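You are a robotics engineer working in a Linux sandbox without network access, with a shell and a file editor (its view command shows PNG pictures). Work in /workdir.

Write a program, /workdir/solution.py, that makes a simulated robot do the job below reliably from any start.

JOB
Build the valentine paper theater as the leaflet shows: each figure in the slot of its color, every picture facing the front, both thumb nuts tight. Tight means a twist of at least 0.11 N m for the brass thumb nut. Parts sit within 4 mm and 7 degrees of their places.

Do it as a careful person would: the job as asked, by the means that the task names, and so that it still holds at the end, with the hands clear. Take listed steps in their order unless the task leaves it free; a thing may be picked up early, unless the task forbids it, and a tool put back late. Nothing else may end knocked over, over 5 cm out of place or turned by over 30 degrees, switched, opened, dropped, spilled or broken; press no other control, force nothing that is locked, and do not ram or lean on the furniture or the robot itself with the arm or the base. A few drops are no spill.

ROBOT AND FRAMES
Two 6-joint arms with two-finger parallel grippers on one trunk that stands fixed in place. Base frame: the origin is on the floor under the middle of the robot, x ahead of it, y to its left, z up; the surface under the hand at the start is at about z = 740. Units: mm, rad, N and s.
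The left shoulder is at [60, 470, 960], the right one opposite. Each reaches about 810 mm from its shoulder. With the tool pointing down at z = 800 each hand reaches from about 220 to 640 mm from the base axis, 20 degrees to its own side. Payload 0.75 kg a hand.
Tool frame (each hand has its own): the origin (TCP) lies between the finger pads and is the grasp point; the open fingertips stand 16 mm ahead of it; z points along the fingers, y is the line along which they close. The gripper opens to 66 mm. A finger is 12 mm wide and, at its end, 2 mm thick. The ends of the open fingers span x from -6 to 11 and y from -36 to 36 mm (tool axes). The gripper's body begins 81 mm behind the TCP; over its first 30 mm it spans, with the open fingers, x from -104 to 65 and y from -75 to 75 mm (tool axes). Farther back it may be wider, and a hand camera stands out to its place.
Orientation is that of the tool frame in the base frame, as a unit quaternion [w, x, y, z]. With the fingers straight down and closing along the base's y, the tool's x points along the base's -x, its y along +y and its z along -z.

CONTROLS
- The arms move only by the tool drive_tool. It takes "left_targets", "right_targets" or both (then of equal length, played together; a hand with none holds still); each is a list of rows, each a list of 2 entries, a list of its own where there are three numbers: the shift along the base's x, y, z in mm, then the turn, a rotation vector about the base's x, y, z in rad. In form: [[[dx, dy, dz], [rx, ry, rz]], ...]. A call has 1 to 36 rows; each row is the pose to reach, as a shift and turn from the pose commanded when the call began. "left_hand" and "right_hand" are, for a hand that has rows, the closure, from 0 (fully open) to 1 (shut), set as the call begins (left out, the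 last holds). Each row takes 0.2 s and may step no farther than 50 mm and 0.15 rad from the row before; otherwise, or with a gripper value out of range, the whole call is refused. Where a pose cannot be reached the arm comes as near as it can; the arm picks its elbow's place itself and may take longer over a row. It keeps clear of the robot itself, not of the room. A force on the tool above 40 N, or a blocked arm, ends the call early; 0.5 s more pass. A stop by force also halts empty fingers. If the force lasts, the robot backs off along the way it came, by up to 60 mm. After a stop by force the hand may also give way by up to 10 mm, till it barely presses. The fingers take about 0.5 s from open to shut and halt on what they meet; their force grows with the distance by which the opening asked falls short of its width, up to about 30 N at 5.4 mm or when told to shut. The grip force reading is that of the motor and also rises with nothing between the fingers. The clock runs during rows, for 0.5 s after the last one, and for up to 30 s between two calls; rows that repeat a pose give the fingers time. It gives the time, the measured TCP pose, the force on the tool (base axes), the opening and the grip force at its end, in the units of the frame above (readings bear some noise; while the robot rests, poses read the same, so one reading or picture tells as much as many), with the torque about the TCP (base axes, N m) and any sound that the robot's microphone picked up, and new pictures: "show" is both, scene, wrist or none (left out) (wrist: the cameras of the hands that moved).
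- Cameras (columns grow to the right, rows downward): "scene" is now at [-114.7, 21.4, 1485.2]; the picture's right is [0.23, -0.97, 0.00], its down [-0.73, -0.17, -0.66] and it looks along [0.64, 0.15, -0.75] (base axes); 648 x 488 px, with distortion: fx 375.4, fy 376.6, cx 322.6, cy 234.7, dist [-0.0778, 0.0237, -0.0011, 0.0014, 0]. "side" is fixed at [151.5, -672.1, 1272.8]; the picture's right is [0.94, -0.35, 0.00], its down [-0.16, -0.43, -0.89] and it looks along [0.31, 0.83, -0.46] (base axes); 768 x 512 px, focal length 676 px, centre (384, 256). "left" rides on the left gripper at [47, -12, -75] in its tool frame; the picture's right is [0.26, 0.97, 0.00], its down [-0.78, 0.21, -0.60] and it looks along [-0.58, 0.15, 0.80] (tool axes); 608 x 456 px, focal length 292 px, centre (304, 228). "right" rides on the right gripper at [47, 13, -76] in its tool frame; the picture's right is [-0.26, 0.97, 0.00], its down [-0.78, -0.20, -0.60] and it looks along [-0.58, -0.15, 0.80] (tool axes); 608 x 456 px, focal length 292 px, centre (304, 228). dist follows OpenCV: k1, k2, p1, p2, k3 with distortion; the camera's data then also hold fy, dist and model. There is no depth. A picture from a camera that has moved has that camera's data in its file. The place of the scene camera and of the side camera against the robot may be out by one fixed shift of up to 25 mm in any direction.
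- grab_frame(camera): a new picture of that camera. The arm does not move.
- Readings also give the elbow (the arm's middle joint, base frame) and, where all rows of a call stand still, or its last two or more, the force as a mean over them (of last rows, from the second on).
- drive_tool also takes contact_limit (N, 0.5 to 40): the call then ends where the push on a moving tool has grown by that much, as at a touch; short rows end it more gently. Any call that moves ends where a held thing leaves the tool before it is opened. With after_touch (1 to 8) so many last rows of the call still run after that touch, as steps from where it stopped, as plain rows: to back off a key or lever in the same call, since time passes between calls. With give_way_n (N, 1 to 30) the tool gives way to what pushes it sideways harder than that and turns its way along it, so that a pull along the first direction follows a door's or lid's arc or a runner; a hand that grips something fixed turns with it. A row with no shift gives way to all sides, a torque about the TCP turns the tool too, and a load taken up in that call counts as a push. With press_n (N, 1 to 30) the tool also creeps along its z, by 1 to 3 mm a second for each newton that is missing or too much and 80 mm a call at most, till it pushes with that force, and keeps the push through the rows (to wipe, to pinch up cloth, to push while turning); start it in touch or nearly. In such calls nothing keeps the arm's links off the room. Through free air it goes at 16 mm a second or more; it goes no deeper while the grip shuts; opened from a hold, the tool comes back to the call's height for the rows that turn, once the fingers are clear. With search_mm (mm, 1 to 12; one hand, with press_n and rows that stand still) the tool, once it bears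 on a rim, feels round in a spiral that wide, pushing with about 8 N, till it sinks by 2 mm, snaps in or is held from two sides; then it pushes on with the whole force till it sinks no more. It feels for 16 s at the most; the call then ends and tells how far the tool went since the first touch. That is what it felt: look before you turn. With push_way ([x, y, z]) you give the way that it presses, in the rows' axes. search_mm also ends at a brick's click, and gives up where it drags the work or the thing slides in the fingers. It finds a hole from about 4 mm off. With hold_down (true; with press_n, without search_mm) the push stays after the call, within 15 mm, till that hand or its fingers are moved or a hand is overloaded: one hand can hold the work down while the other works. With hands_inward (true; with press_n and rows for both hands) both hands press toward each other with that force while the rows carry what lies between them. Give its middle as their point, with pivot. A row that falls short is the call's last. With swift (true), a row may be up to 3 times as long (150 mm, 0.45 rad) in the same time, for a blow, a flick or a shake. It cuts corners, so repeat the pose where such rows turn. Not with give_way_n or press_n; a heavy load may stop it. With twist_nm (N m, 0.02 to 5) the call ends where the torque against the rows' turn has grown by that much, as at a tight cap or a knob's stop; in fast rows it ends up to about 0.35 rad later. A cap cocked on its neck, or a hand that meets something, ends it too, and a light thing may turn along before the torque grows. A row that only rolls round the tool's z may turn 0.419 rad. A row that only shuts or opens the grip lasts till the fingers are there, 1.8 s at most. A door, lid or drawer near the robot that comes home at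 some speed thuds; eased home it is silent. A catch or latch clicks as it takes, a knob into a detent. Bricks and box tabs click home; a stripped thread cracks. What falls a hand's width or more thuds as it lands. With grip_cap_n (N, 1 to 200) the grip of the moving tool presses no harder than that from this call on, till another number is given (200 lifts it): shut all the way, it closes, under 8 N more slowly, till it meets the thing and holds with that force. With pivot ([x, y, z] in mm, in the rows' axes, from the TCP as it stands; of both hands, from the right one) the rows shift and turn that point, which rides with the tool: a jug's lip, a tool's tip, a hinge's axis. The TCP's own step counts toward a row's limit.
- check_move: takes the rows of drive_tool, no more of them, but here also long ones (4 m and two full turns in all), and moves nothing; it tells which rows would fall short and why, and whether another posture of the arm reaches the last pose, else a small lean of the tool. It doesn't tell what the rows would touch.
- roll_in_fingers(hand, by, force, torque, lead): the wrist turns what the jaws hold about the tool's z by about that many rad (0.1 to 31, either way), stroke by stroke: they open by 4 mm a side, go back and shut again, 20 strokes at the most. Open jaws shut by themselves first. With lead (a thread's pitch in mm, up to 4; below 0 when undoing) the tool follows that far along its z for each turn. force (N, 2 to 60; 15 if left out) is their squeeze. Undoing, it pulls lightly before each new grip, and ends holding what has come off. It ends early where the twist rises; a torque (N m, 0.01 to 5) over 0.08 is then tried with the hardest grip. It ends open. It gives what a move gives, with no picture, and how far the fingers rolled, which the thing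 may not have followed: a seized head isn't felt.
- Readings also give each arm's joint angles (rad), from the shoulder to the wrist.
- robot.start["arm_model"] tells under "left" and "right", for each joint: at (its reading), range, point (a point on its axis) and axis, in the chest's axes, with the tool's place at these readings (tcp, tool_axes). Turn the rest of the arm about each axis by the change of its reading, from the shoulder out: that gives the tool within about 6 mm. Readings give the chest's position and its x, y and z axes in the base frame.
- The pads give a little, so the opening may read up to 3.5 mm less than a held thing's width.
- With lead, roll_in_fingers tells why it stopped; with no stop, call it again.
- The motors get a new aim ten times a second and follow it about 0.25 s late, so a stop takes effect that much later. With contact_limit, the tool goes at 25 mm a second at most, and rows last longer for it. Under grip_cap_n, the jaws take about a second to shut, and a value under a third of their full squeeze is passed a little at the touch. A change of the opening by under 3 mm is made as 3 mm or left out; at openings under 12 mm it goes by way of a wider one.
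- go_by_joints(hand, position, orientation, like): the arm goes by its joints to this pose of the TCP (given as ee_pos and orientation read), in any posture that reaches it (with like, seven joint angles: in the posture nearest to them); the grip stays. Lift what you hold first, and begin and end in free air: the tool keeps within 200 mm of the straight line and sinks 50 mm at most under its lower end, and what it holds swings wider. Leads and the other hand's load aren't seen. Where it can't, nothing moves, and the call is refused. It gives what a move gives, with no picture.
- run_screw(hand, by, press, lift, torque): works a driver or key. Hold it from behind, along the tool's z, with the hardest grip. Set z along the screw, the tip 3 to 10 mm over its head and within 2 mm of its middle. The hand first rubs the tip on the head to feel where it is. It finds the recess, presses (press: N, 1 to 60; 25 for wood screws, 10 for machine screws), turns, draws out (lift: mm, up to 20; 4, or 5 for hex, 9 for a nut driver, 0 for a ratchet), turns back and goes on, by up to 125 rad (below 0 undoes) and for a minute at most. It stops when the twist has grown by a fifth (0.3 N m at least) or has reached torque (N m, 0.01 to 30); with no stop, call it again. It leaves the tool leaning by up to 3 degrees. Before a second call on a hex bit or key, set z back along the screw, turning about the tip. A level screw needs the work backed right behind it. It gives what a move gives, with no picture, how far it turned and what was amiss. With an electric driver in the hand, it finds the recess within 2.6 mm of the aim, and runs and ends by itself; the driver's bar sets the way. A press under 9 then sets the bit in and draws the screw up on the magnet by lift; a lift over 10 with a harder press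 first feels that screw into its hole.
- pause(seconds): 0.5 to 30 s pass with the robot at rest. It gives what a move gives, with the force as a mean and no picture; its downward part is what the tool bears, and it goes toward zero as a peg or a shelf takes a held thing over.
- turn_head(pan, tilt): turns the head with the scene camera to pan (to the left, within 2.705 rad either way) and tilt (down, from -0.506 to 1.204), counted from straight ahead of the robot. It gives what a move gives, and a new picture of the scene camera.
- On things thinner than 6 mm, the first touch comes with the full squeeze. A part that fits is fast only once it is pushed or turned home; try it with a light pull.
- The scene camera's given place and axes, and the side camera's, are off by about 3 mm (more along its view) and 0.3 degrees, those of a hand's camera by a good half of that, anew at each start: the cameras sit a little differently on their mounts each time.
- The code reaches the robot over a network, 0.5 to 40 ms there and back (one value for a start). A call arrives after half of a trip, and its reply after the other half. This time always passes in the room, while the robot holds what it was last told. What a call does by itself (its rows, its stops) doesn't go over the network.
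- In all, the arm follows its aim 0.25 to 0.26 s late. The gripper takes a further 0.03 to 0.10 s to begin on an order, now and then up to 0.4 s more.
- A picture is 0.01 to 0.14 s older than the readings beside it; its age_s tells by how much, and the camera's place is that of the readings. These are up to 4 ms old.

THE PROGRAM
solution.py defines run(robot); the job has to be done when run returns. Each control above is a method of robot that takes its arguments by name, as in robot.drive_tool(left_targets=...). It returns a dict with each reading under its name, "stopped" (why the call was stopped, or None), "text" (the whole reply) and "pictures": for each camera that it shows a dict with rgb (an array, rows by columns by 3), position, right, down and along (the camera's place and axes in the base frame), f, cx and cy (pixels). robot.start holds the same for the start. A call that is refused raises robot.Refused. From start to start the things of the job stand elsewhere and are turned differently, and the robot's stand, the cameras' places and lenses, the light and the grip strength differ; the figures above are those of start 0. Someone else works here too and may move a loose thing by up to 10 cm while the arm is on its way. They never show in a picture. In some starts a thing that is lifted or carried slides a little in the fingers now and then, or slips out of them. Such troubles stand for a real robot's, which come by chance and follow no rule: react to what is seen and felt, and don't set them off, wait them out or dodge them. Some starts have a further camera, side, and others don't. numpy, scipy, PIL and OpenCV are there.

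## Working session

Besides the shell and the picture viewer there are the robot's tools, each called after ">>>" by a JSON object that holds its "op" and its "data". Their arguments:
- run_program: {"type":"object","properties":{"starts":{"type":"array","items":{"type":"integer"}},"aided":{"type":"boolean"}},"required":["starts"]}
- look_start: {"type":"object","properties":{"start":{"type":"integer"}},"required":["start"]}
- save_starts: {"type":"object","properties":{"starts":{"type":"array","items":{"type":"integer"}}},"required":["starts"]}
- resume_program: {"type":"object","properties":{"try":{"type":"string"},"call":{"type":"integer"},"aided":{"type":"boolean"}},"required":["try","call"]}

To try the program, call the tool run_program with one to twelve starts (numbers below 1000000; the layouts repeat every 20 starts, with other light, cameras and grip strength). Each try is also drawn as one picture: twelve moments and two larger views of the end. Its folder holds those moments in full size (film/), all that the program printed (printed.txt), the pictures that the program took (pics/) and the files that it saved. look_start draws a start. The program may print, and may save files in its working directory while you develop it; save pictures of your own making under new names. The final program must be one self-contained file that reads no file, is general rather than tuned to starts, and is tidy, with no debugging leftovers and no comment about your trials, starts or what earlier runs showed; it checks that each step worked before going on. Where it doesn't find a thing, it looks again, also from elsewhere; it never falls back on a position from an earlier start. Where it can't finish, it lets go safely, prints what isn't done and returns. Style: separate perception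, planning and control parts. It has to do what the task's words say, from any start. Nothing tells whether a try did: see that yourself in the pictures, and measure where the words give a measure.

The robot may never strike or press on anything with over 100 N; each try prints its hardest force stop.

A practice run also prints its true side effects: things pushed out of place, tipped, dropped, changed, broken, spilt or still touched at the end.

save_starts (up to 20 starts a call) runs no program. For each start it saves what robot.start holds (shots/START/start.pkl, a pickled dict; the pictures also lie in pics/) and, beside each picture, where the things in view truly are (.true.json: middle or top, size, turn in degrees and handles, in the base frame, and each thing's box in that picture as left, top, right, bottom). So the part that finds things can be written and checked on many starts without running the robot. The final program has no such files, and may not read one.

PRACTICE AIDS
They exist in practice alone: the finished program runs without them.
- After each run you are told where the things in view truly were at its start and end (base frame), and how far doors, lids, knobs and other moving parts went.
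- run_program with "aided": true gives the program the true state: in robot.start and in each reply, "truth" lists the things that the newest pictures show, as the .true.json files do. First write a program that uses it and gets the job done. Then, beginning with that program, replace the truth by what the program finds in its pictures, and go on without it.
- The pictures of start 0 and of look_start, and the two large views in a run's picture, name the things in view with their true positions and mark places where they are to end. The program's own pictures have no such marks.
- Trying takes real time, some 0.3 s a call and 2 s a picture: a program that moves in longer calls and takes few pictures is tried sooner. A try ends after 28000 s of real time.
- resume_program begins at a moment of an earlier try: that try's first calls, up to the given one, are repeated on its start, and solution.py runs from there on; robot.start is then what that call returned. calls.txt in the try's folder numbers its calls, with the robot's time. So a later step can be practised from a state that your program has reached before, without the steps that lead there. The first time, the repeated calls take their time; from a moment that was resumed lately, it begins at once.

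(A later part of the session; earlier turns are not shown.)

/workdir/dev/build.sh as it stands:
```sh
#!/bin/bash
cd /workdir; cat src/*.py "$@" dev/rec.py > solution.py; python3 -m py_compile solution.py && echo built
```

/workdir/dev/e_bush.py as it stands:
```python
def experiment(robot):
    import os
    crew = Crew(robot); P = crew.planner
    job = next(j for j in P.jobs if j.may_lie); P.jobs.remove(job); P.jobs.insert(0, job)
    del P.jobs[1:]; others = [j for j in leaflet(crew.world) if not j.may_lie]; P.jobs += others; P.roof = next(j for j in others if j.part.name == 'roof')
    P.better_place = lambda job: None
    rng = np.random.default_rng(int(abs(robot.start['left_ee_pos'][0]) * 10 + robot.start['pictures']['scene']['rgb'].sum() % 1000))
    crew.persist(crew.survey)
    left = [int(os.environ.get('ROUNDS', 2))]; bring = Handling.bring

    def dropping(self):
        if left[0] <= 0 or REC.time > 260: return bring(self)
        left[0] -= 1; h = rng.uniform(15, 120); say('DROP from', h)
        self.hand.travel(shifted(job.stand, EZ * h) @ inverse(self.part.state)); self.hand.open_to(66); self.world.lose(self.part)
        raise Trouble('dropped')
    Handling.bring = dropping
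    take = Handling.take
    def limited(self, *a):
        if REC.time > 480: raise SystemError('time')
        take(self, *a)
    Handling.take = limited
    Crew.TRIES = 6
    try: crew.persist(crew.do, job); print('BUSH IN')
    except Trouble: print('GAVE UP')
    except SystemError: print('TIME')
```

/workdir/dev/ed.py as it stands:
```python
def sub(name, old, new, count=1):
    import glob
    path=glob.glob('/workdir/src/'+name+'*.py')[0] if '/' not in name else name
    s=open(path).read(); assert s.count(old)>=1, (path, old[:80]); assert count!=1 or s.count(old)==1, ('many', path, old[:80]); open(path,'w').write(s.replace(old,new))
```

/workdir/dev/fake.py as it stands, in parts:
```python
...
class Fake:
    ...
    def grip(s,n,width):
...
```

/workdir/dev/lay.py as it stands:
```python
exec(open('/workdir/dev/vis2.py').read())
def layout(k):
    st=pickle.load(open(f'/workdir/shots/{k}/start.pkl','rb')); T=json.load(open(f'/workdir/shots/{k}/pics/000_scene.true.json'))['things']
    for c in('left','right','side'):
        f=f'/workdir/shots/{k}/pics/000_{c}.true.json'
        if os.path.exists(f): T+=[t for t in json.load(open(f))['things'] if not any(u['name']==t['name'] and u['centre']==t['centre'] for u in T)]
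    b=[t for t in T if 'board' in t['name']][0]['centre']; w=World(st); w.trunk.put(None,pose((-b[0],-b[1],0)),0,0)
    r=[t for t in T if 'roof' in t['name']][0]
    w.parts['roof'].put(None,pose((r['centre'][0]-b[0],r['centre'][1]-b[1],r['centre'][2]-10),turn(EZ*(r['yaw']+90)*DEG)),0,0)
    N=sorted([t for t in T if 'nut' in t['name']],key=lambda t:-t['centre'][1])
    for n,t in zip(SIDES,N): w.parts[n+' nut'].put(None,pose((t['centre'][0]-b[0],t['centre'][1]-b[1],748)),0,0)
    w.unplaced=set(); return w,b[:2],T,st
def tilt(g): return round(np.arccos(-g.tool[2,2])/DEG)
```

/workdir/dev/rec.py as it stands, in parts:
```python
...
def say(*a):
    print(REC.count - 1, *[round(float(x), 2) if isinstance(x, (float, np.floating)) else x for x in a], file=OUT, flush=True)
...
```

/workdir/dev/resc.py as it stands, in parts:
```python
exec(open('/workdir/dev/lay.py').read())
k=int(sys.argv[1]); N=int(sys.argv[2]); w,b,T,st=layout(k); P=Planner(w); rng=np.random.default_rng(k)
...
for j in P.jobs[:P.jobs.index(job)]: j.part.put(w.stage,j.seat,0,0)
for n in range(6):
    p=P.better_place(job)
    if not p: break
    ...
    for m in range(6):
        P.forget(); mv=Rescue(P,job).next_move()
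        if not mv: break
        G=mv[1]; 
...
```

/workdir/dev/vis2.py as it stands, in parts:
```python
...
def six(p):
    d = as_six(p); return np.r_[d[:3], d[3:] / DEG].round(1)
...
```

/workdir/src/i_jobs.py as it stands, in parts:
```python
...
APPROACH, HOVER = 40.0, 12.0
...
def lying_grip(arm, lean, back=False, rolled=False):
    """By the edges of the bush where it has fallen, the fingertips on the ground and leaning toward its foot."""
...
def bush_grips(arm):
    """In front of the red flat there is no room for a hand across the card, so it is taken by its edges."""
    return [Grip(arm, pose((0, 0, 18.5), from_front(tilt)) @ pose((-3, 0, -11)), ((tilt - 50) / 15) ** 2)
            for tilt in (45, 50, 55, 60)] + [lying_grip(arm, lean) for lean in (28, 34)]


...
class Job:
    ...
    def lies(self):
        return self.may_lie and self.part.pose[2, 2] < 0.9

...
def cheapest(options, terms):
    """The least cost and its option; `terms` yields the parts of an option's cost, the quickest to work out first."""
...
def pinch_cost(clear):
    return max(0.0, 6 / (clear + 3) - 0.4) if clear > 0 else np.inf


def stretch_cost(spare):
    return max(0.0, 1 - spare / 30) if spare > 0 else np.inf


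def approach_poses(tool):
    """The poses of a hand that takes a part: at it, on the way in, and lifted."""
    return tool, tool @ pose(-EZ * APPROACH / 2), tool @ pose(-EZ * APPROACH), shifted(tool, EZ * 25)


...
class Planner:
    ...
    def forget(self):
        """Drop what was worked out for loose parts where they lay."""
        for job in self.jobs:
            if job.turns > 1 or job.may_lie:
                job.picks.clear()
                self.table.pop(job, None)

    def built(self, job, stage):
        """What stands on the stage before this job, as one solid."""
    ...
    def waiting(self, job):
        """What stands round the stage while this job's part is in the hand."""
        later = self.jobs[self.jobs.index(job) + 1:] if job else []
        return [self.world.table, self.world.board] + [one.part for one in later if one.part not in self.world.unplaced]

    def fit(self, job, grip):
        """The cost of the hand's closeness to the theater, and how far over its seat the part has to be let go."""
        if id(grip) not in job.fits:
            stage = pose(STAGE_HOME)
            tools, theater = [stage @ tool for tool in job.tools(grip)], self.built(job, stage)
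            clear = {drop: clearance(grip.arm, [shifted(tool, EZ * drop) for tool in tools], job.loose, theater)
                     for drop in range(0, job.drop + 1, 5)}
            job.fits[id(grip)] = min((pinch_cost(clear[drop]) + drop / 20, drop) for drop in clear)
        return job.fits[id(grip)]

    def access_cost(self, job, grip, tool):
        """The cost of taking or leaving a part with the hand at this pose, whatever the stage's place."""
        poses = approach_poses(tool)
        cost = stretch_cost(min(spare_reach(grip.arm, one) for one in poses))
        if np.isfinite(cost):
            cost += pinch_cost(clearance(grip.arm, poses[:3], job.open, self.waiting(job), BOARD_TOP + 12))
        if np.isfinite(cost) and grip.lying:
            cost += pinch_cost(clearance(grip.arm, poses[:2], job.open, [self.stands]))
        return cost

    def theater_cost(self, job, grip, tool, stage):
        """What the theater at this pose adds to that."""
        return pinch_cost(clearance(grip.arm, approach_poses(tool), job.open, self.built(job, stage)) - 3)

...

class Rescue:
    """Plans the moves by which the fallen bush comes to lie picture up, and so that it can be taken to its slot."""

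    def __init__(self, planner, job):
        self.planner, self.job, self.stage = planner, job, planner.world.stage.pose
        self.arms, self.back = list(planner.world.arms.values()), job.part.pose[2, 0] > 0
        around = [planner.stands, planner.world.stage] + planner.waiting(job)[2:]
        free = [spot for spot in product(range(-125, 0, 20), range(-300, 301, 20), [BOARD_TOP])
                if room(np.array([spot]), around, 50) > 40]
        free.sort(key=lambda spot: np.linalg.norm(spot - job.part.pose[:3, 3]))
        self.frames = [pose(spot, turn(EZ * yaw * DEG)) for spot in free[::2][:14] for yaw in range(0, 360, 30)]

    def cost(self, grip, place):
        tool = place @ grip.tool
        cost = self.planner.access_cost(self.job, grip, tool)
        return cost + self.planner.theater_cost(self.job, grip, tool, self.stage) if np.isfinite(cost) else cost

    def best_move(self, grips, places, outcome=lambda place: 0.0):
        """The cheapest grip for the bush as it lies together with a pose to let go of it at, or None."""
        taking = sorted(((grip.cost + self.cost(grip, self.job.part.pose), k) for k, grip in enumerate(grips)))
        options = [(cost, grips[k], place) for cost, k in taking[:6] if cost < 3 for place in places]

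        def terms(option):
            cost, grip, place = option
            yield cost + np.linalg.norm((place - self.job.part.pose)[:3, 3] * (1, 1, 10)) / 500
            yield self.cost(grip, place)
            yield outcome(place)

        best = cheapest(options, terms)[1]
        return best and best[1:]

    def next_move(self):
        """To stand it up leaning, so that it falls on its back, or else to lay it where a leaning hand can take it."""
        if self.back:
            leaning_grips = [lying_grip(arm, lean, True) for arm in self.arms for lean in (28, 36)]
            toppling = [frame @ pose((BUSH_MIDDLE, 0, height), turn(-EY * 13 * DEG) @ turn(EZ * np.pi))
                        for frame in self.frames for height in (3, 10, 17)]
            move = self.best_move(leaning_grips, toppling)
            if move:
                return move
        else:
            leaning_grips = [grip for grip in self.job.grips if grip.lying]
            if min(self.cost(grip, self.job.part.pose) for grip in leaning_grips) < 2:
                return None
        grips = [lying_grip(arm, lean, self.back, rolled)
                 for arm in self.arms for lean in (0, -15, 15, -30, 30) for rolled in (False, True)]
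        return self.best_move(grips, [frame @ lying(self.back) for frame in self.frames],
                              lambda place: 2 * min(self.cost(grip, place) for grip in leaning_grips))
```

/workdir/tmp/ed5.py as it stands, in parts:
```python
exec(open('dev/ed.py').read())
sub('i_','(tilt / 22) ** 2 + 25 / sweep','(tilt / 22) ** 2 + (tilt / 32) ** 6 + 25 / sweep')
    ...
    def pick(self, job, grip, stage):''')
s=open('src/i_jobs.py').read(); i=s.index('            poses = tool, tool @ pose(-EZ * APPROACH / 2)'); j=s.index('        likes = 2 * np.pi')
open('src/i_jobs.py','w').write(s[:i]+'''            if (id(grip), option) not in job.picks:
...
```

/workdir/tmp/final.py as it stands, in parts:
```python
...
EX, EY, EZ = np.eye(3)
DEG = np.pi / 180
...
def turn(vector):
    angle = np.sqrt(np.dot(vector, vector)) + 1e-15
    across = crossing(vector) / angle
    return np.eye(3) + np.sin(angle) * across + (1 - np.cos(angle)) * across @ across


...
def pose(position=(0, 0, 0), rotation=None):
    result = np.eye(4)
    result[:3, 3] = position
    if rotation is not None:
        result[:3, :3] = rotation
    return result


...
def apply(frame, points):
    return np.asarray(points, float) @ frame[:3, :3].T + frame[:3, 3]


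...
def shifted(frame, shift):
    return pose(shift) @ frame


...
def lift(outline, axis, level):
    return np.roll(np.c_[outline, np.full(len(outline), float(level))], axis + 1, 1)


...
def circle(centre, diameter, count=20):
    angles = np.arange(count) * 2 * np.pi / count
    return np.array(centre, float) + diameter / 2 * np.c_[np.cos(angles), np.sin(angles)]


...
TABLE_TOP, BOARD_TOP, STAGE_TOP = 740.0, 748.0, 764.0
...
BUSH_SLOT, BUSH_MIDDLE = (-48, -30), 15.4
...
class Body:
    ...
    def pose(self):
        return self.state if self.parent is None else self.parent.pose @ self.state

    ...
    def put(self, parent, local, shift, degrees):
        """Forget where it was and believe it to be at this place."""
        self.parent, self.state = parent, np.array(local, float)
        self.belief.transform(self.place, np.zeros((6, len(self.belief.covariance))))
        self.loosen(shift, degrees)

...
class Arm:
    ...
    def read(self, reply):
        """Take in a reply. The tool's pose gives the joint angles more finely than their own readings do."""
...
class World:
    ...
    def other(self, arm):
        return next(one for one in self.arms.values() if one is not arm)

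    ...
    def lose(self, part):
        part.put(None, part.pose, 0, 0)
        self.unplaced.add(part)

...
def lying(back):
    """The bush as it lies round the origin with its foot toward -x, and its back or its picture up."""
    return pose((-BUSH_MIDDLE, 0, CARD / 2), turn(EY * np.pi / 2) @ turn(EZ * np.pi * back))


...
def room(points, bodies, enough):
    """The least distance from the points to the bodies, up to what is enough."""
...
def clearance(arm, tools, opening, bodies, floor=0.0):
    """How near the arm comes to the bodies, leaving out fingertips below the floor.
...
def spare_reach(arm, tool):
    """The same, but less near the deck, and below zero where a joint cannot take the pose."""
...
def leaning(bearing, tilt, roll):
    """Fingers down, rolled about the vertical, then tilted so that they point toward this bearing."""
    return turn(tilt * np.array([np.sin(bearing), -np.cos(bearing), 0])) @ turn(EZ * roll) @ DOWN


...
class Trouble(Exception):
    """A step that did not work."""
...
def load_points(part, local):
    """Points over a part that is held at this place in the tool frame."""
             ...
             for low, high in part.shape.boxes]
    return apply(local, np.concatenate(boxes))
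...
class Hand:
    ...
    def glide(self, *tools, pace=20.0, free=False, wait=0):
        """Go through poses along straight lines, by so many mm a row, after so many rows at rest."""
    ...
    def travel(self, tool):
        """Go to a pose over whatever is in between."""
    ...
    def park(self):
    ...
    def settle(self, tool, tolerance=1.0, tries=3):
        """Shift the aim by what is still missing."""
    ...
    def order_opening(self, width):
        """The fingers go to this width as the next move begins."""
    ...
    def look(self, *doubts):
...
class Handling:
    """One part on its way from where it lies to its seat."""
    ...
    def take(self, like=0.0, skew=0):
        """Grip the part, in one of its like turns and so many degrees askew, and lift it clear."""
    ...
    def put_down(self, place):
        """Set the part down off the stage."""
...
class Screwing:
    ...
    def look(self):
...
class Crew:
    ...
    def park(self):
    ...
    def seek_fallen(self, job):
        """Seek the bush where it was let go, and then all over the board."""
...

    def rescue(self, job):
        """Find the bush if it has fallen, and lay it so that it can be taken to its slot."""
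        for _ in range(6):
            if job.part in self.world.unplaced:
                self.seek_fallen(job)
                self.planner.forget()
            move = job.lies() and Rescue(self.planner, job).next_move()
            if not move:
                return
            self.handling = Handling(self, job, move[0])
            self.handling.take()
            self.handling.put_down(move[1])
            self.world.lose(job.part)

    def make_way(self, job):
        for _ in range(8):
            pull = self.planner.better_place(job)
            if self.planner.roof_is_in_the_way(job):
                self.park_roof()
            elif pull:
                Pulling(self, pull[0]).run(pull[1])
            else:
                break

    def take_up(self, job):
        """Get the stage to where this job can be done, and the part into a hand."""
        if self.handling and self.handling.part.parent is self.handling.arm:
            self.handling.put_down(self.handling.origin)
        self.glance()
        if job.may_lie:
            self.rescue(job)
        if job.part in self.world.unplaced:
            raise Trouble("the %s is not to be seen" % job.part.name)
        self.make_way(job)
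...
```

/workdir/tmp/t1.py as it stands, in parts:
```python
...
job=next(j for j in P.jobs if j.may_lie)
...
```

```bash
cd /workdir && cat > tmp/e1.py <<'EOF'
exec(open('dev/ed.py').read())
sub('i_', '''                     for drop in range(0, job.drop + 1, 5)}''','''                     for drop in ([3] if grip.lying else range(0, job.drop + 1, 5))}''')
sub('i_', '''[lying_grip(arm, lean) for lean in (28, 34)]''','''[lying_grip(arm, lean) for lean in (33, 38)]''')
EOF
python3 tmp/e1.py; python3 tmp/t1.py | head -11; export OMP_NUM_THREADS=1 OPENBLAS_NUM_THREADS=1; (timeout 550 python3 dev/resc.py 3 24 > tmp/r3.txt 2>&1 &); timeout 550 python3 dev/resc.py 5 24 > tmp/r5.txt 2>&1; sleep 10; cat tmp/r3.txt tmp/r5.txt
```

```text
False 45 [-5.7  0.  28.4] fit (np.float64(1.5780219780219977), 0) reach [28, 29] wait 14.5
False 50 [-6.5  0.  27.9] fit (np.float64(1.5780219780219977), 0) reach [32, 34] wait 14.5
False 55 [-7.3  0.  27.3] fit (np.float64(1.5780219780219977), 0) reach [35, 37] wait 11.253222700651412
False 60 [-8.   0.  26.6] fit (np.float64(1.5780219780219977), 0) reach [-100, 40] wait 6.0324472964068825
True 57 [-11.8   0.   24.1] fit (np.float64(1.0061539670127495), 3) reach [-100, 40] wait 7.008285864844842
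True 52 [-11.1   0.   25.3] fit (np.float64(0.9990501821624227), 3) reach [35, 37] wait 13.67030598218632
True 70 [-13.2   0.   21.6] fit (np.float64(0.9981060967535156), 3) reach [-100, -100] wait -7.7500482446195065
True 52 [-11.1   0.   25.3] fit (np.float64(0.9990501821624227), 3) reach [35, 37] wait 13.67030598218632
True 48 [-10.4   0.   26.2] fit (np.float64(1.0000000000000082), 3) reach [32, 34] wait 14.5
True 45 [-9.9  0.  26.9] fit (np.float64(1.0000000000000082), 3) reach [30, 31] wait 14.5
True 40 [-8.9  0.  27.6] fit (np.float64(1.0000000000000082), 3) reach [24, 25] wait 14.5
stage [ 41.   0. 764.   0.   0.   0.] 1.5918150814702736
[ -13. -211.] -71 face [] inf 0 s
[-94. -82.] 141 face ['shift'] 1.7 0 s
[ -51. -217.] -99 back ['shift', 'topple', 'shift'] 1.7 3 s
[-117. -149.] -114 face [] inf 0 s
[ -49. -200.] -53 back ['shift', 'shift', 'shift', 'shift', 'shift', 'shift'] inf 6 s
[ -38. -202.] -76 face [] 2.9 0 s
[-118. -118.] -12 face ['shift'] 1.7 1 s
[-118. -155.] 174 face [] 1.7 0 s
[ -28. -200.] -163 face ['shift'] 1.7 0 s
[ -55. -205.] -18 face [] 1.8 0 s
[ -52. -110.] 94 face ['shift'] 1.7 1 s
[-129. -136.] 146 back ['topple', 'shift'] 1.7 3 s
[ -25. -161.] -174 back ['topple'] 2.4 1 s
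[-119. -141.] -44 face [] 2.7 0 s
[-104. -130.] 157 face [] 1.7 0 s
[-102. -169.] -129 face ['shift'] 1.7 0 s
[ -21. -150.] -152 face [] 2.6 0 s
[ -72. -104.] 157 face [] inf 1 s
[ -20. -158.] -43 back ['topple', 'shift'] 1.7 2 s
[ -47. -142.] 8 face ['shift'] 1.7 1 s
[ -34. -150.] 50 face [] inf 1 s
[ -17. -160.] 138 face ['shift'] 1.7 1 s
[ -36. -195.] 23 back ['shift', 'shift', 'shift', 'shift', 'shift', 'shift'] inf 5 s
[ -95. -114.] 4 face ['shift'] 1.7 0 s
stage [ 41.   0. 764.   0.   0.   0.] 1.5918150814702736
[ -38. -153.] 147 back ['shift', 'topple'] 1.7 2 s
[ -49. -119.] -125 back ['shift', 'shift', 'shift', 'shift', 'shift', 'shift'] inf 5 s
[ -97. -120.] -36 face [] 2.2 0 s
[-101. -185.] 54 face ['shift'] 1.7 0 s
[-101. -154.] -177 back ['topple'] 1.7 2 s
[ -29. -142.] -92 face [] inf 1 s
[ -32. -164.] -131 back [] inf 1 s
[ -21. -147.] 161 back ['topple'] 1.9 1 s
[ -17. -182.] -74 back ['shift', 'topple'] 1.7 3 s
[-100. -178.] -179 face ['shift'] 1.7 1 s
[-100. -125.] -178 face [] 1.7 0 s
[-102. -152.] -157 back ['topple'] 1.7 1 s
[-117. -112.] -161 face [] 1.7 0 s
[-96. -96.] 69 face ['shift'] 1.7 1 s
[ -85. -201.] 63 back ['shift', 'topple'] 1.7 3 s
[ -37. -177.] 151 face [] 1.7 0 s
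[   8. -159.] -63 back [] inf 0 s
[ -46. -208.] 130 back ['topple'] 1.7 1 s
[-120. -129.] -179 face [] 1.7 0 s
[-107. -117.] -70 back ['topple'] 1.9 1 s
[-112. -143.] 144 face [] 1.7 0 s
[ -37. -156.] 21 back ['shift', 'topple'] 1.7 2 s
[ -12. -160.] -149 back ['shift', 'topple'] 1.9 2 s
[-109. -169.] -154 face [] 3.6 0 s
```

```bash
cd /workdir && cat > tmp/t1.py <<'EOF'
exec(open('/workdir/dev/lay.py').read())
w,b,T,st=layout(3); P=Planner(w)
job=next(j for j in P.jobs if j.may_lie)
for j in P.jobs[:P.jobs.index(job)]: j.part.put(w.stage,j.seat,0,0)
S=w.stage.pose
job.part.put(None,pose((-49,-200,748),turn(EZ*-53*DEG))@lying(True),0,0)
for n in range(3):
    R=Rescue(P,job); mv=R.next_move(); print(mv[0].arm.name,six(mv[0].tool),apply(mv[1],EZ*15).round(),np.arctan2(mv[1][1,2],mv[1][0,2])/DEG); job.part.put(None,mv[1],0,0)
R=Rescue(P,job); print(sorted({tuple(f[:2,3]) for f in R.frames}))
for arm in R.arms:
  for lean in (28,36):
    g=lying_grip(arm,lean,True); print(arm.name,lean,R.cost(g,job.part.pose), min(R.cost(g,f@pose((BUSH_MIDDLE,0,h),turn(-EY*13*DEG)@turn(EZ*np.pi))) for f in R.frames for h in (3,10,17)))
for x,y,yaw,back in [(-13,-211,-71,0),(-117,-149,-114,0),(-72,-104,157,0),(-34,-150,50,0),(-29,-142,-92,0),(-32,-164,-131,1),(8,-159,-63,1)]:
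  pl=pose((x,y,748),turn(EZ*yaw*DEG))@lying(back); print(x,y,yaw,back)
  for lean in (0,-15,15,-30,30):
    out=[]
    for rolled in (0,1):
      g=lying_grip(w.arms['right'],lean,back,rolled); tool=pl@g.tool; poses=approach_poses(tool)
      out+=[round(min(spare_reach(g.arm,one) for one in poses)),round(clearance(g.arm, poses[:3], job.open, P.waiting(job), BOARD_TOP + 12),1),round(clearance(g.arm, poses[:2], job.open, [P.stands]),1),round(P.theater_cost(job,g,tool,S),1),'|']
    print('   ',lean,*out)
EOF
python3 tmp/t1.py
```

```text
right [  13.5    0.    20.7  142.8    0.  -109.6] [ -25. -220.  750.] -149.99999999999991
right [ 13.7   0.   11.9  -0.  -90.    0. ] [ -25. -220.  750.] -149.99999999999991
right [ 13.7   0.   11.9  -0.  -90.    0. ] [ -25. -220.  750.] -149.99999999999991
[(np.float64(-125.0), np.float64(-180.0)), (np.float64(-125.0), np.float64(-140.0)), (np.float64(-125.0), np.float64(-100.0)), (np.float64(-125.0), np.float64(0.0)), (np.float64(-125.0), np.float64(100.0)), (np.float64(-125.0), np.float64(180.0)), (np.float64(-105.0), np.float64(-100.0)), (np.float64(-45.0), np.float64(-240.0)), (np.float64(-25.0), np.float64(-240.0)), (np.float64(-25.0), np.float64(-220.0)), (np.float64(-25.0), np.float64(220.0)), (np.float64(-5.0), np.float64(-160.0)), (np.float64(-5.0), np.float64(140.0)), (np.float64(-5.0), np.float64(160.0))]
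left 28 inf inf
left 36 inf 0.4286875972997501
right 28 0.013793103448275834 inf
right 36 inf 0.1738464073009683
-13 -211 -71 0
    0 88 -2.2 -5.5 0.0 | 85 -2.2 -5.5 0.0 |
    -15 62 -3.0 -4.9 0.0 | 59 -3.3 -4.4 0.0 |
    15 106 -3.2 -7.0 0.0 | 104 -3.6 -6.3 0.0 |
    -30 32 -3.6 -3.6 0.5 | 28 -1.2 -3.9 inf |
    30 117 -3.2 -7.1 0.0 | 116 -3.5 -6.4 0.0 |
-117 -149 -114 0
    0 114 0.8 -1.5 0.0 | 108 0.8 -2.4 0.0 |
    -15 -100 -0.6 -1.7 0.0 | 46 -0.2 -2.5 0.0 |
    15 116 0.1 0.1 0.0 | 121 0.0 -0.4 0.0 |
    -30 -100 -0.5 -2.9 0.3 | -100 -0.2 -4.1 inf |
    30 -100 1.0 0.9 0.0 | -100 0.3 0.3 0.0 |
-72 -104 157 0
    0 49 0.8 -0.5 0.0 | 47 0.8 -2.4 inf |
    -15 31 -0.6 -0.8 inf | 29 -0.2 -2.6 inf |
    15 60 0.3 -0.1 0.0 | 59 0.9 -1.6 0.0 |
    -30 -100 -0.5 -2.9 inf | -100 -0.1 -4.1 inf |
    30 65 3.0 -0.9 0.0 | 65 -0.1 -2.0 0.0 |
-34 -150 50 0
    0 56 0.8 0.5 inf | -100 0.8 -1.1 0.0 |
    -15 111 -0.6 -0.6 inf | -100 0.1 -1.3 0.0 |
    15 -100 1.2 0.6 inf | -100 0.9 -0.5 inf |
    -30 162 -0.5 -2.3 0.0 | -100 -0.1 -3.9 0.0 |
    30 -67 3.4 0.2 inf | -61 0.8 -0.8 inf |
-29 -142 -92 0
    0 53 0.8 -5.3 inf | 47 0.8 -5.3 inf |
    -15 -100 0.0 -5.1 inf | -100 -0.5 -5.2 inf |
    15 93 -0.5 -5.6 0.0 | 88 -0.6 -5.6 inf |
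    -30 -45 -0.6 -4.6 inf | -51 0.5 -4.7 inf |
    30 127 -0.2 -5.4 0.0 | 123 -0.5 -5.4 0.0 |
-32 -164 -131 1
    0 -100 0.8 -5.3 0.0 | 64 0.8 -4.1 inf |
    -15 -100 0.0 -4.1 inf | -100 -0.5 -3.6 inf |
    15 -100 -0.2 -4.1 0.0 | 119 -0.6 -3.7 inf |
    -30 -52 -0.6 -3.7 inf | -58 0.5 -2.7 inf |
    30 -100 -0.2 -5.4 0.0 | 171 -0.5 -5.3 0.0 |
8 -159 -63 1
    0 37 -0.3 -5.3 0.3 | 35 -0.3 -5.3 inf |
    -15 17 -1.1 -4.8 inf | 14 -1.6 -4.7 inf |
    15 51 -1.3 -5.2 0.0 | 49 -1.7 -4.6 inf |
    -30 -100 -1.7 -4.6 inf | -11 -0.6 -3.9 inf |
    30 57 -1.3 -5.7 0.0 | 57 -1.6 -6.4 0.0 |
```

```bash
cd /workdir && cat > tmp/e1.py <<'EOF'
exec(open('dev/ed.py').read())
sub('i_', '''        if np.isfinite(cost):
            cost += pinch_cost(clearance(grip.arm, poses[:3], job.open, self.waiting(job), BOARD_TOP + 12))
        if np.isfinite(cost) and grip.lying:
            cost += pinch_cost(clearance(grip.arm, poses[:2], job.open, [self.stands]))
        return cost
''','''        if not np.isfinite(cost):
            return cost
        if grip.lying:
            return cost + pinch_cost(clearance(grip.arm, poses[:3], job.open, [self.stands] + self.waiting(job)[2:]) + 1)
        return cost + pinch_cost(clearance(grip.arm, poses[:3], job.open, self.waiting(job), BOARD_TOP + 12))
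''')
s=open('src/i_jobs.py').read()
s=s[:s.index('class Rescue:')]+'''class Rescue:
    """Plans the moves by which the fallen bush comes to lie picture up, and so that it can be taken to its slot."""

    def __init__(self, planner, job):
        self.planner, self.job, self.stage = planner, job, planner.world.stage.pose
        self.arms, self.place = list(planner.world.arms.values()), job.part.pose
        self.back, self.level = self.place[2, 0] > 0, abs(self.place[2, 0]) > np.cos(12 * DEG)
        self.around = [planner.stands] + planner.built(job, self.stage) + planner.waiting(job)[2:]
        free = [spot for spot in product(range(-125, 0, 20), range(-300, 301, 20), [BOARD_TOP])
                if room(np.array([spot]), self.around, 50) > 40]
        free.sort(key=lambda spot: np.linalg.norm(spot - self.place[:3, 3]))
        self.frames = [pose(spot, turn(EZ * yaw * DEG)) for spot in free[::2][:14] for yaw in range(0, 360, 30)]
        self.leaning = ([lying_grip(arm, lean, True) for arm in self.arms for lean in (36, 42)] if self.back
                        else [grip for grip in job.grips if grip.lying])

    def cost(self, grip, place):
        tool = place @ grip.tool
        cost = self.planner.access_cost(self.job, grip, tool)
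        return cost + self.planner.theater_cost(self.job, grip, tool, self.stage) if np.isfinite(cost) else cost

    def leaning_cost(self, place):
        return min(self.cost(grip, place) for grip in self.leaning)

    def is_done(self):
        return self.level and not self.back and self.leaning_cost(self.place) < 1.5

    def best_move(self, grips, places, outcome=lambda place: 0.0):
        """The cheapest grip for the bush as it lies together with a pose to let go of it at, or None."""
        taking = sorted(((grip.cost + self.cost(grip, self.place), k) for k, grip in enumerate(grips)))
        options = [(cost, grips[k], place) for cost, k in taking[:6] if cost < 2 for place in places]

        def terms(option):
            cost, grip, place = option
            yield cost + np.linalg.norm((place - self.place)[:3, 3] * (1, 1, 10)) / 500
            yield self.cost(grip, place)
            yield outcome(place)

        best = cheapest(options, terms)[1]
        return best and best[1:]

    def next_move(self):
        """To stand it up leaning, so that it falls on its back, or else to lay it where a leaning hand can take it."""
        if not self.level:
            return None
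        toppling = [frame @ pose((BUSH_MIDDLE, 0, height), turn(-EY * 13 * DEG) @ turn(EZ * np.pi))
                    for frame in self.frames for height in (3, 10, 17)]
        grips = [lying_grip(arm, lean, self.back, rolled)
                 for arm in self.arms for lean in (0, -15, 15, -30, 30) for rolled in (False, True)]
        return (self.back and self.best_move(self.leaning, toppling)
                or self.best_move(grips, [frame @ lying(self.back) for frame in self.frames],
                                  lambda place: 2 * self.leaning_cost(place)))

    def drag(self):
        """An arm, its pose with the fingertips on the bush, and a shift away from what the bush lies against."""
        middle, outline = apply(self.place, EZ * BUSH_MIDDLE), load_points(self.job.part, self.place)
        outline[:, 2] = BOARD_TOP + 2
        shift = max(lift(circle((0, 0), 56, 16), 2, 0), key=lambda one: np.sum(
            [room(outline + one * part, self.around, 15) for part in (0.2, 0.6, 1)]) - max(0, -130 - (middle + one)[0]))

        def terms(option):
            arm, tool = option
            tools = [tool, shifted(tool, shift), tool @ pose(-EZ * APPROACH)]
            yield (1 + tool[2, 2]) * 3 + stretch_cost(min(spare_reach(arm, one) for one in tools))
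            yield pinch_cost(clearance(arm, tools, 10, self.around) + 2)

        options = [(arm, pose(middle, leaning(bearing * DEG, tilt * DEG, bearing * DEG)) @ pose((-3, 0, -16.7)))
                   for arm in self.arms for bearing in range(-90, 91, 30) for tilt in (5, 20, 35)]
        best = cheapest(options, terms)[1]
        if best is None:
            raise Trouble("no hand can get at the " + self.job.part.name)
        return (*best, shift)
'''
open('src/i_jobs.py','w').write(s)
sub('l_','''        for _ in range(6):
            if job.part in self.world.unplaced:
                self.seek_fallen(job)
                self.planner.forget()
            move = job.lies() and Rescue(self.planner, job).next_move()
            say('RESCUE', six(job.part.pose), 'up', job.part.pose[2, :3], move and (move[0].arm.name, six(move[0].tool), six(move[1]), move[1][2, :3]))  # dev
            if not move:
                return
            self.handling = Handling(self, job, move[0])
            self.handling.take()
            self.handling.put_down(move[1])
            self.world.lose(job.part)
''','''        for _ in range(8):
            if job.part in self.world.unplaced:
                self.seek_fallen(job)
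                self.planner.forget()
            plan = job.lies() and Rescue(self.planner, job)
            say('RESCUE', apply(job.part.pose, EZ * BUSH_MIDDLE), 'top', job.part.pose[:3, 2], 'back', job.part.pose[2, 0])  # dev
            if not plan or plan.is_done():
                return
            move = plan.next_move()
            say('MOVE', move and (move[0].arm.name, 'lean', np.arcsin(move[0].tool[2, 2]) / DEG, move[1][:3, 3], move[1][:3, 2]))  # dev
            if move:
                self.handling = Handling(self, job, move[0])
                self.handling.take()
                self.handling.put_down(move[1])
            else:
                self.drag(job.part, *plan.drag())
            self.world.lose(job.part)
''')
sub('l_','''    def rescue(self, job):''','''    def drag(self, part, arm, tool, shift):
        """Press the fingertips on a part and draw it over the mat."""
        hand, over = self.hands[arm], shifted(tool, EZ * 20)
        self.hands[self.world.other(arm)].park()
        hand.order_opening(10)
        hand.travel(over)
        hand.look()
        hand.settle(over, 1.5)
        pressing = shifted(hand.aim, EZ * (BOARD_TOP - 21 - apply(part.pose, EZ * BUSH_MIDDLE)[2]))
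        hand.glide(shifted(hand.aim, -EZ * 23), shifted(pressing, 1.15 * shift), pace=4)
        say('  dragged', shift, (arm.pose - tool)[:3, 3], arm.force)  # dev
        hand.glide(shifted(arm.pose, EZ * 30), pace=6)
        part.put(None, shifted(part.pose, shift), 0, 0)

    def rescue(self, job):''')
EOF
python3 tmp/e1.py
cat > tmp/e1.py <<'EOF'
s=open('dev/resc.py').read()
s=s.replace("""P.forget(); mv=Rescue(P,job).next_move()
        if not mv: break""","""P.forget(); R=Rescue(P,job)
        if R.is_done(): break
        mv=R.next_move()
        if not mv:
            try: d=R.drag()
            except Trouble: out.append('NONE'); break
            job.part.put(None,shifted(job.part.pose,d[2]),0,0); out.append(f'drag{d[2][:2].round()}'); continue""").replace('range(6):\n        P.forget','range(8):\n        P.forget')
open('dev/resc.py','w').write(s)
EOF
python3 tmp/e1.py; grep -n "def circle" -A4 src/*.py; export OMP_NUM_THREADS=1 OPENBLAS_NUM_THREADS=1; (timeout 550 python3 dev/resc.py 3 24 > tmp/r3.txt 2>&1 &); timeout 550 python3 dev/resc.py 5 24 > tmp/r5.txt 2>&1; sleep 10; cat tmp/r3.txt tmp/r5.txt | cut -c1-150
```

```text
src/b_shape.py:75:def circle(centre, diameter, count=20):
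src/b_shape.py-76-    angles = np.arange(count) * 2 * np.pi / count
src/b_shape.py-77-    return np.array(centre, float) + diameter / 2 * np.c_[np.cos(angles), np.sin(angles)]
src/b_shape.py-78-
src/b_shape.py-79-
stage [ 41.   0. 764.   0.   0.   0.] 1.5918150814702736
[ -13. -211.] -71 face ['drag[-28.   0.]'] 2.1 0 s
[-94. -82.] 141 face ['shift'] 1.7 0 s
[ -51. -217.] -99 back ['shift', 'topple'] 1.8 1 s
[-117. -149.] -114 face ['shift'] 1.7 0 s
[ -49. -200.] -53 back ['topple'] 1.9 1 s
[ -38. -202.] -76 face [] 2.1 0 s
[-118. -118.] -12 face ['shift'] 1.7 1 s
[-118. -155.] 174 face [] 1.7 0 s
[ -28. -200.] -163 face [] 2.5 0 s
[ -55. -205.] -18 face [] 1.7 0 s
[ -52. -110.] 94 face ['shift'] 1.7 1 s
[-129. -136.] 146 back ['topple', 'shift'] 1.7 2 s
[ -25. -161.] -174 back ['topple'] 1.9 1 s
[-119. -141.] -44 face [] 2.1 0 s
[-104. -130.] 157 face [] 1.7 0 s
[-102. -169.] -129 face ['shift'] 1.7 0 s
[ -21. -150.] -152 face [] 2.0 0 s
[ -72. -104.] 157 face [] 3.0 0 s
[ -20. -158.] -43 back ['topple'] 2.7 1 s
[ -47. -142.] 8 face ['shift'] 1.7 1 s
[ -34. -150.] 50 face ['drag[ 26. -11.]', 'shift'] 1.7 1 s
[ -17. -160.] 138 face ['shift'] 1.7 0 s
[ -36. -195.] 23 back ['shift', 'topple'] 1.8 1 s
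[ -95. -114.] 4 face ['shift'] 1.7 0 s
stage [ 41.   0. 764.   0.   0.   0.] 1.5918150814702736
[ -38. -153.] 147 back ['shift', 'topple'] 1.7 1 s
[ -49. -119.] -125 back ['shift', 'topple'] 1.7 1 s
[ -97. -120.] -36 face [] 2.0 0 s
[-101. -185.] 54 face ['shift'] 1.7 0 s
[-101. -154.] -177 back ['topple'] 1.7 0 s
[ -29. -142.] -92 face ['drag[26. 11.]', 'shift'] 1.7 0 s
[ -32. -164.] -131 back ['drag[26. 11.]', 'shift', 'topple'] 1.7 1 s
[ -21. -147.] 161 back ['topple'] 1.7 1 s
[ -17. -182.] -74 back ['topple'] 1.7 1 s
[-100. -178.] -179 face [] 2.6 0 s
[-100. -125.] -178 face [] 1.7 0 s
[-102. -152.] -157 back ['topple'] 1.7 0 s
[-117. -112.] -161 face [] 1.7 0 s
[-96. -96.] 69 face ['shift'] 1.7 0 s
[ -85. -201.] 63 back ['shift', 'topple'] 1.7 2 s
[ -37. -177.] 151 face [] 1.7 0 s
[   8. -159.] -63 back ['drag[-20. -20.]', 'topple'] 1.7 1 s
[ -46. -208.] 130 back ['topple'] 1.7 1 s
[-120. -129.] -179 face [] 1.7 0 s
[-107. -117.] -70 back ['topple'] 1.7 0 s
[-112. -143.] 144 face [] 1.7 0 s
[ -37. -156.] 21 back ['shift', 'topple'] 1.7 1 s
[ -12. -160.] -149 back ['shift', 'topple'] 1.7 1 s
[-109. -169.] -154 face [] 2.4 0 s
```

```bash
cd /workdir && export OMP_NUM_THREADS=1 OPENBLAS_NUM_THREADS=1; dev/build.sh dev/e_bush.py; (timeout 500 python3 dev/fake.py 3 > tmp/f3.txt 2>&1 &) ; timeout 500 python3 dev/fake.py 7 > tmp/f7.txt 2>&1; sleep 15; for k in 3 7; do tail -n 22 tmp/f$k.txt | cut -c1-150; grep -E "RESCUE|TROUBLE|DROP|JOB|MOVE|dragged" tmp/fake$k/out.txt | cut -c1-180 | tail -n 24; done
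```

```text
built
  FAKE let go bush [ -88.4 -144.4  749.5 -117.    19.5  117. ] face up
Trouble: dropped
  FAKE call 27 TOUCH right board -1.7
  FAKE let go bush [ -56.6 -151.8  749.5 -123.    -8.8 -123. ] back up
Trouble: dropped
  FAKE call 39 TOUCH right bush -1.2
Trouble: the bush is not to be seen
Trouble: the bush is not to be seen
Trouble: the bush is not to be seen
Trouble: the bush is not to be seen
GAVE UP
layout 3 calls 295 time 755 not seated: ['mail box', 'lamb', 'bear', 'puppy', 'left wall', 'right wall', 'blue flat', 'green flat', 'pink flat', 'red 
rss 179
305 MOVE None
310   dragged [28.  0.  0.] [32.15  0.14 -3.26] [0 0 0]
315 RESCUE [ -41.4  -149.63  749.65] top [0.99 0.15 0.03] back 1.0
315 MOVE None
320   dragged [28.  0.  0.] [32.72 -0.32 -2.36] [0 0 0]
325 RESCUE [ -41.42 -149.58  749.68] top [0.99 0.15 0.03] back 1.0
325 MOVE None
330   dragged [28.  0.  0.] [32.63 -0.35 -2.75] [0 0 0]
335 RESCUE [ -41.34 -149.52  749.63] top [0.99 0.14 0.01] back 1.0
335 MOVE None
340   dragged [28.  0.  0.] [32.21 -0.09 -2.57] [0 0 0]
345 RESCUE [ -41.33 -149.57  749.75] top [0.99 0.14 0.  ] back 1.0
345 MOVE None
350   dragged [28.  0.  0.] [32.17  0.53 -2.03] [0 0 0]
355 RESCUE [ -41.33 -149.58  749.69] top [0.99 0.14 0.01] back 1.0
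355 MOVE None
360   dragged [28.  0.  0.] [31.71 -0.24 -3.05] [0 0 0]
365 RESCUE [ -41.36 -149.52  749.54] top [0.99 0.15 0.02] back 1.0
365 MOVE None
370   dragged [28.  0.  0.] [32.09  0.09 -2.92] [0 0 0]
375 RESCUE [ -41.22 -149.52  749.38] top [0.99 0.15 0.02] back 1.0
375 MOVE None
380   dragged [28.  0.  0.] [32.32 -0.04 -2.31] [0 0 0]
381 TROUBLE the bush is not to be seen
  FAKE let go bush [ -40.3 -134.3  749.5   81.1  -60.8   81.1] back up
Trouble: dropped
  FAKE call 27 TOUCH right bush -1.3
  FAKE call 27 TOUCH right board -2.2
Trouble: the bush is not to be seen
Trouble: the bush is not to be seen
Trouble: the bush is not to be seen
Trouble: the bush is not to be seen
Trouble: the bush is not to be seen
GAVE UP
layout 7 calls 349 time 903 not seated: ['mail box', 'lamb', 'bear', 'puppy', 'left wall', 'right wall', 'blue flat', 'green flat', 'pink flat', 'red 
rss 179
372 MOVE None
377   dragged [28.  0.  0.] [32.38  0.19 -2.21] [0 0 0]
382 RESCUE [ -36.15 -149.12  750.33] top [ 0.28 -0.96  0.  ] back 1.0
382 MOVE None
387   dragged [28.  0.  0.] [32.33 -0.1  -2.71] [0 0 0]
392 RESCUE [ -36.17 -149.08  750.41] top [ 0.28 -0.96 -0.  ] back 1.0
392 MOVE None
397   dragged [28.  0.  0.] [32.67  0.17 -2.42] [0 0 0]
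402 RESCUE [ -35.84 -149.06  749.6 ] top [ 0.28 -0.96 -0.01] back 1.0
402 MOVE None
407   dragged [28.  0.  0.] [32.54 -0.7  -2.57] [0 0 0]
412 RESCUE [ -36.   -149.06  749.88] top [ 0.28 -0.96  0.03] back 1.0
412 MOVE None
417   dragged [28.  0.  0.] [32.   -0.25 -2.76] [0 0 0]
422 RESCUE [ -35.81 -149.1   749.43] top [ 0.28 -0.96  0.01] back 1.0
422 MOVE None
427   dragged [28.  0.  0.] [32.06 -0.63 -2.73] [0 0 0]
432 RESCUE [ -36.04 -149.02  750.35] top [ 0.28 -0.96 -0.  ] back 1.0
432 MOVE None
437   dragged [28.  0.  0.] [32.28  0.01 -2.5 ] [0 0 0]
442 RESCUE [ -35.65 -148.94  749.02] top [ 0.28 -0.96 -0.01] back 1.0
442 MOVE None
447   dragged [28.  0.  0.] [32.32 -0.3  -2.88] [0 0 0]
448 TROUBLE the bush is not to be seen
```

```bash
cd /workdir && cat > tmp/e1.py <<'EOF'
s=open('dev/e_bush.py').read()
s=s.replace("""    take = Handling.take
    def limited(self, *a):
        if REC.time > 480: raise SystemError('time')
        take(self, *a)
    Handling.take = limited
""","""    look = Crew.look_for_fallen
    def limited(self, *a):
        if REC.time > 420: raise SystemError('time')
        return look(self, *a)
    Crew.look_for_fallen = limited
""").replace("REC.time > 260","REC.time > 230")
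open('dev/e_bush.py','w').write(s)
EOF
python3 tmp/e1.py; dev/build.sh dev/e_bush.py; cp -r src bak/src_027
```

```text
built
```

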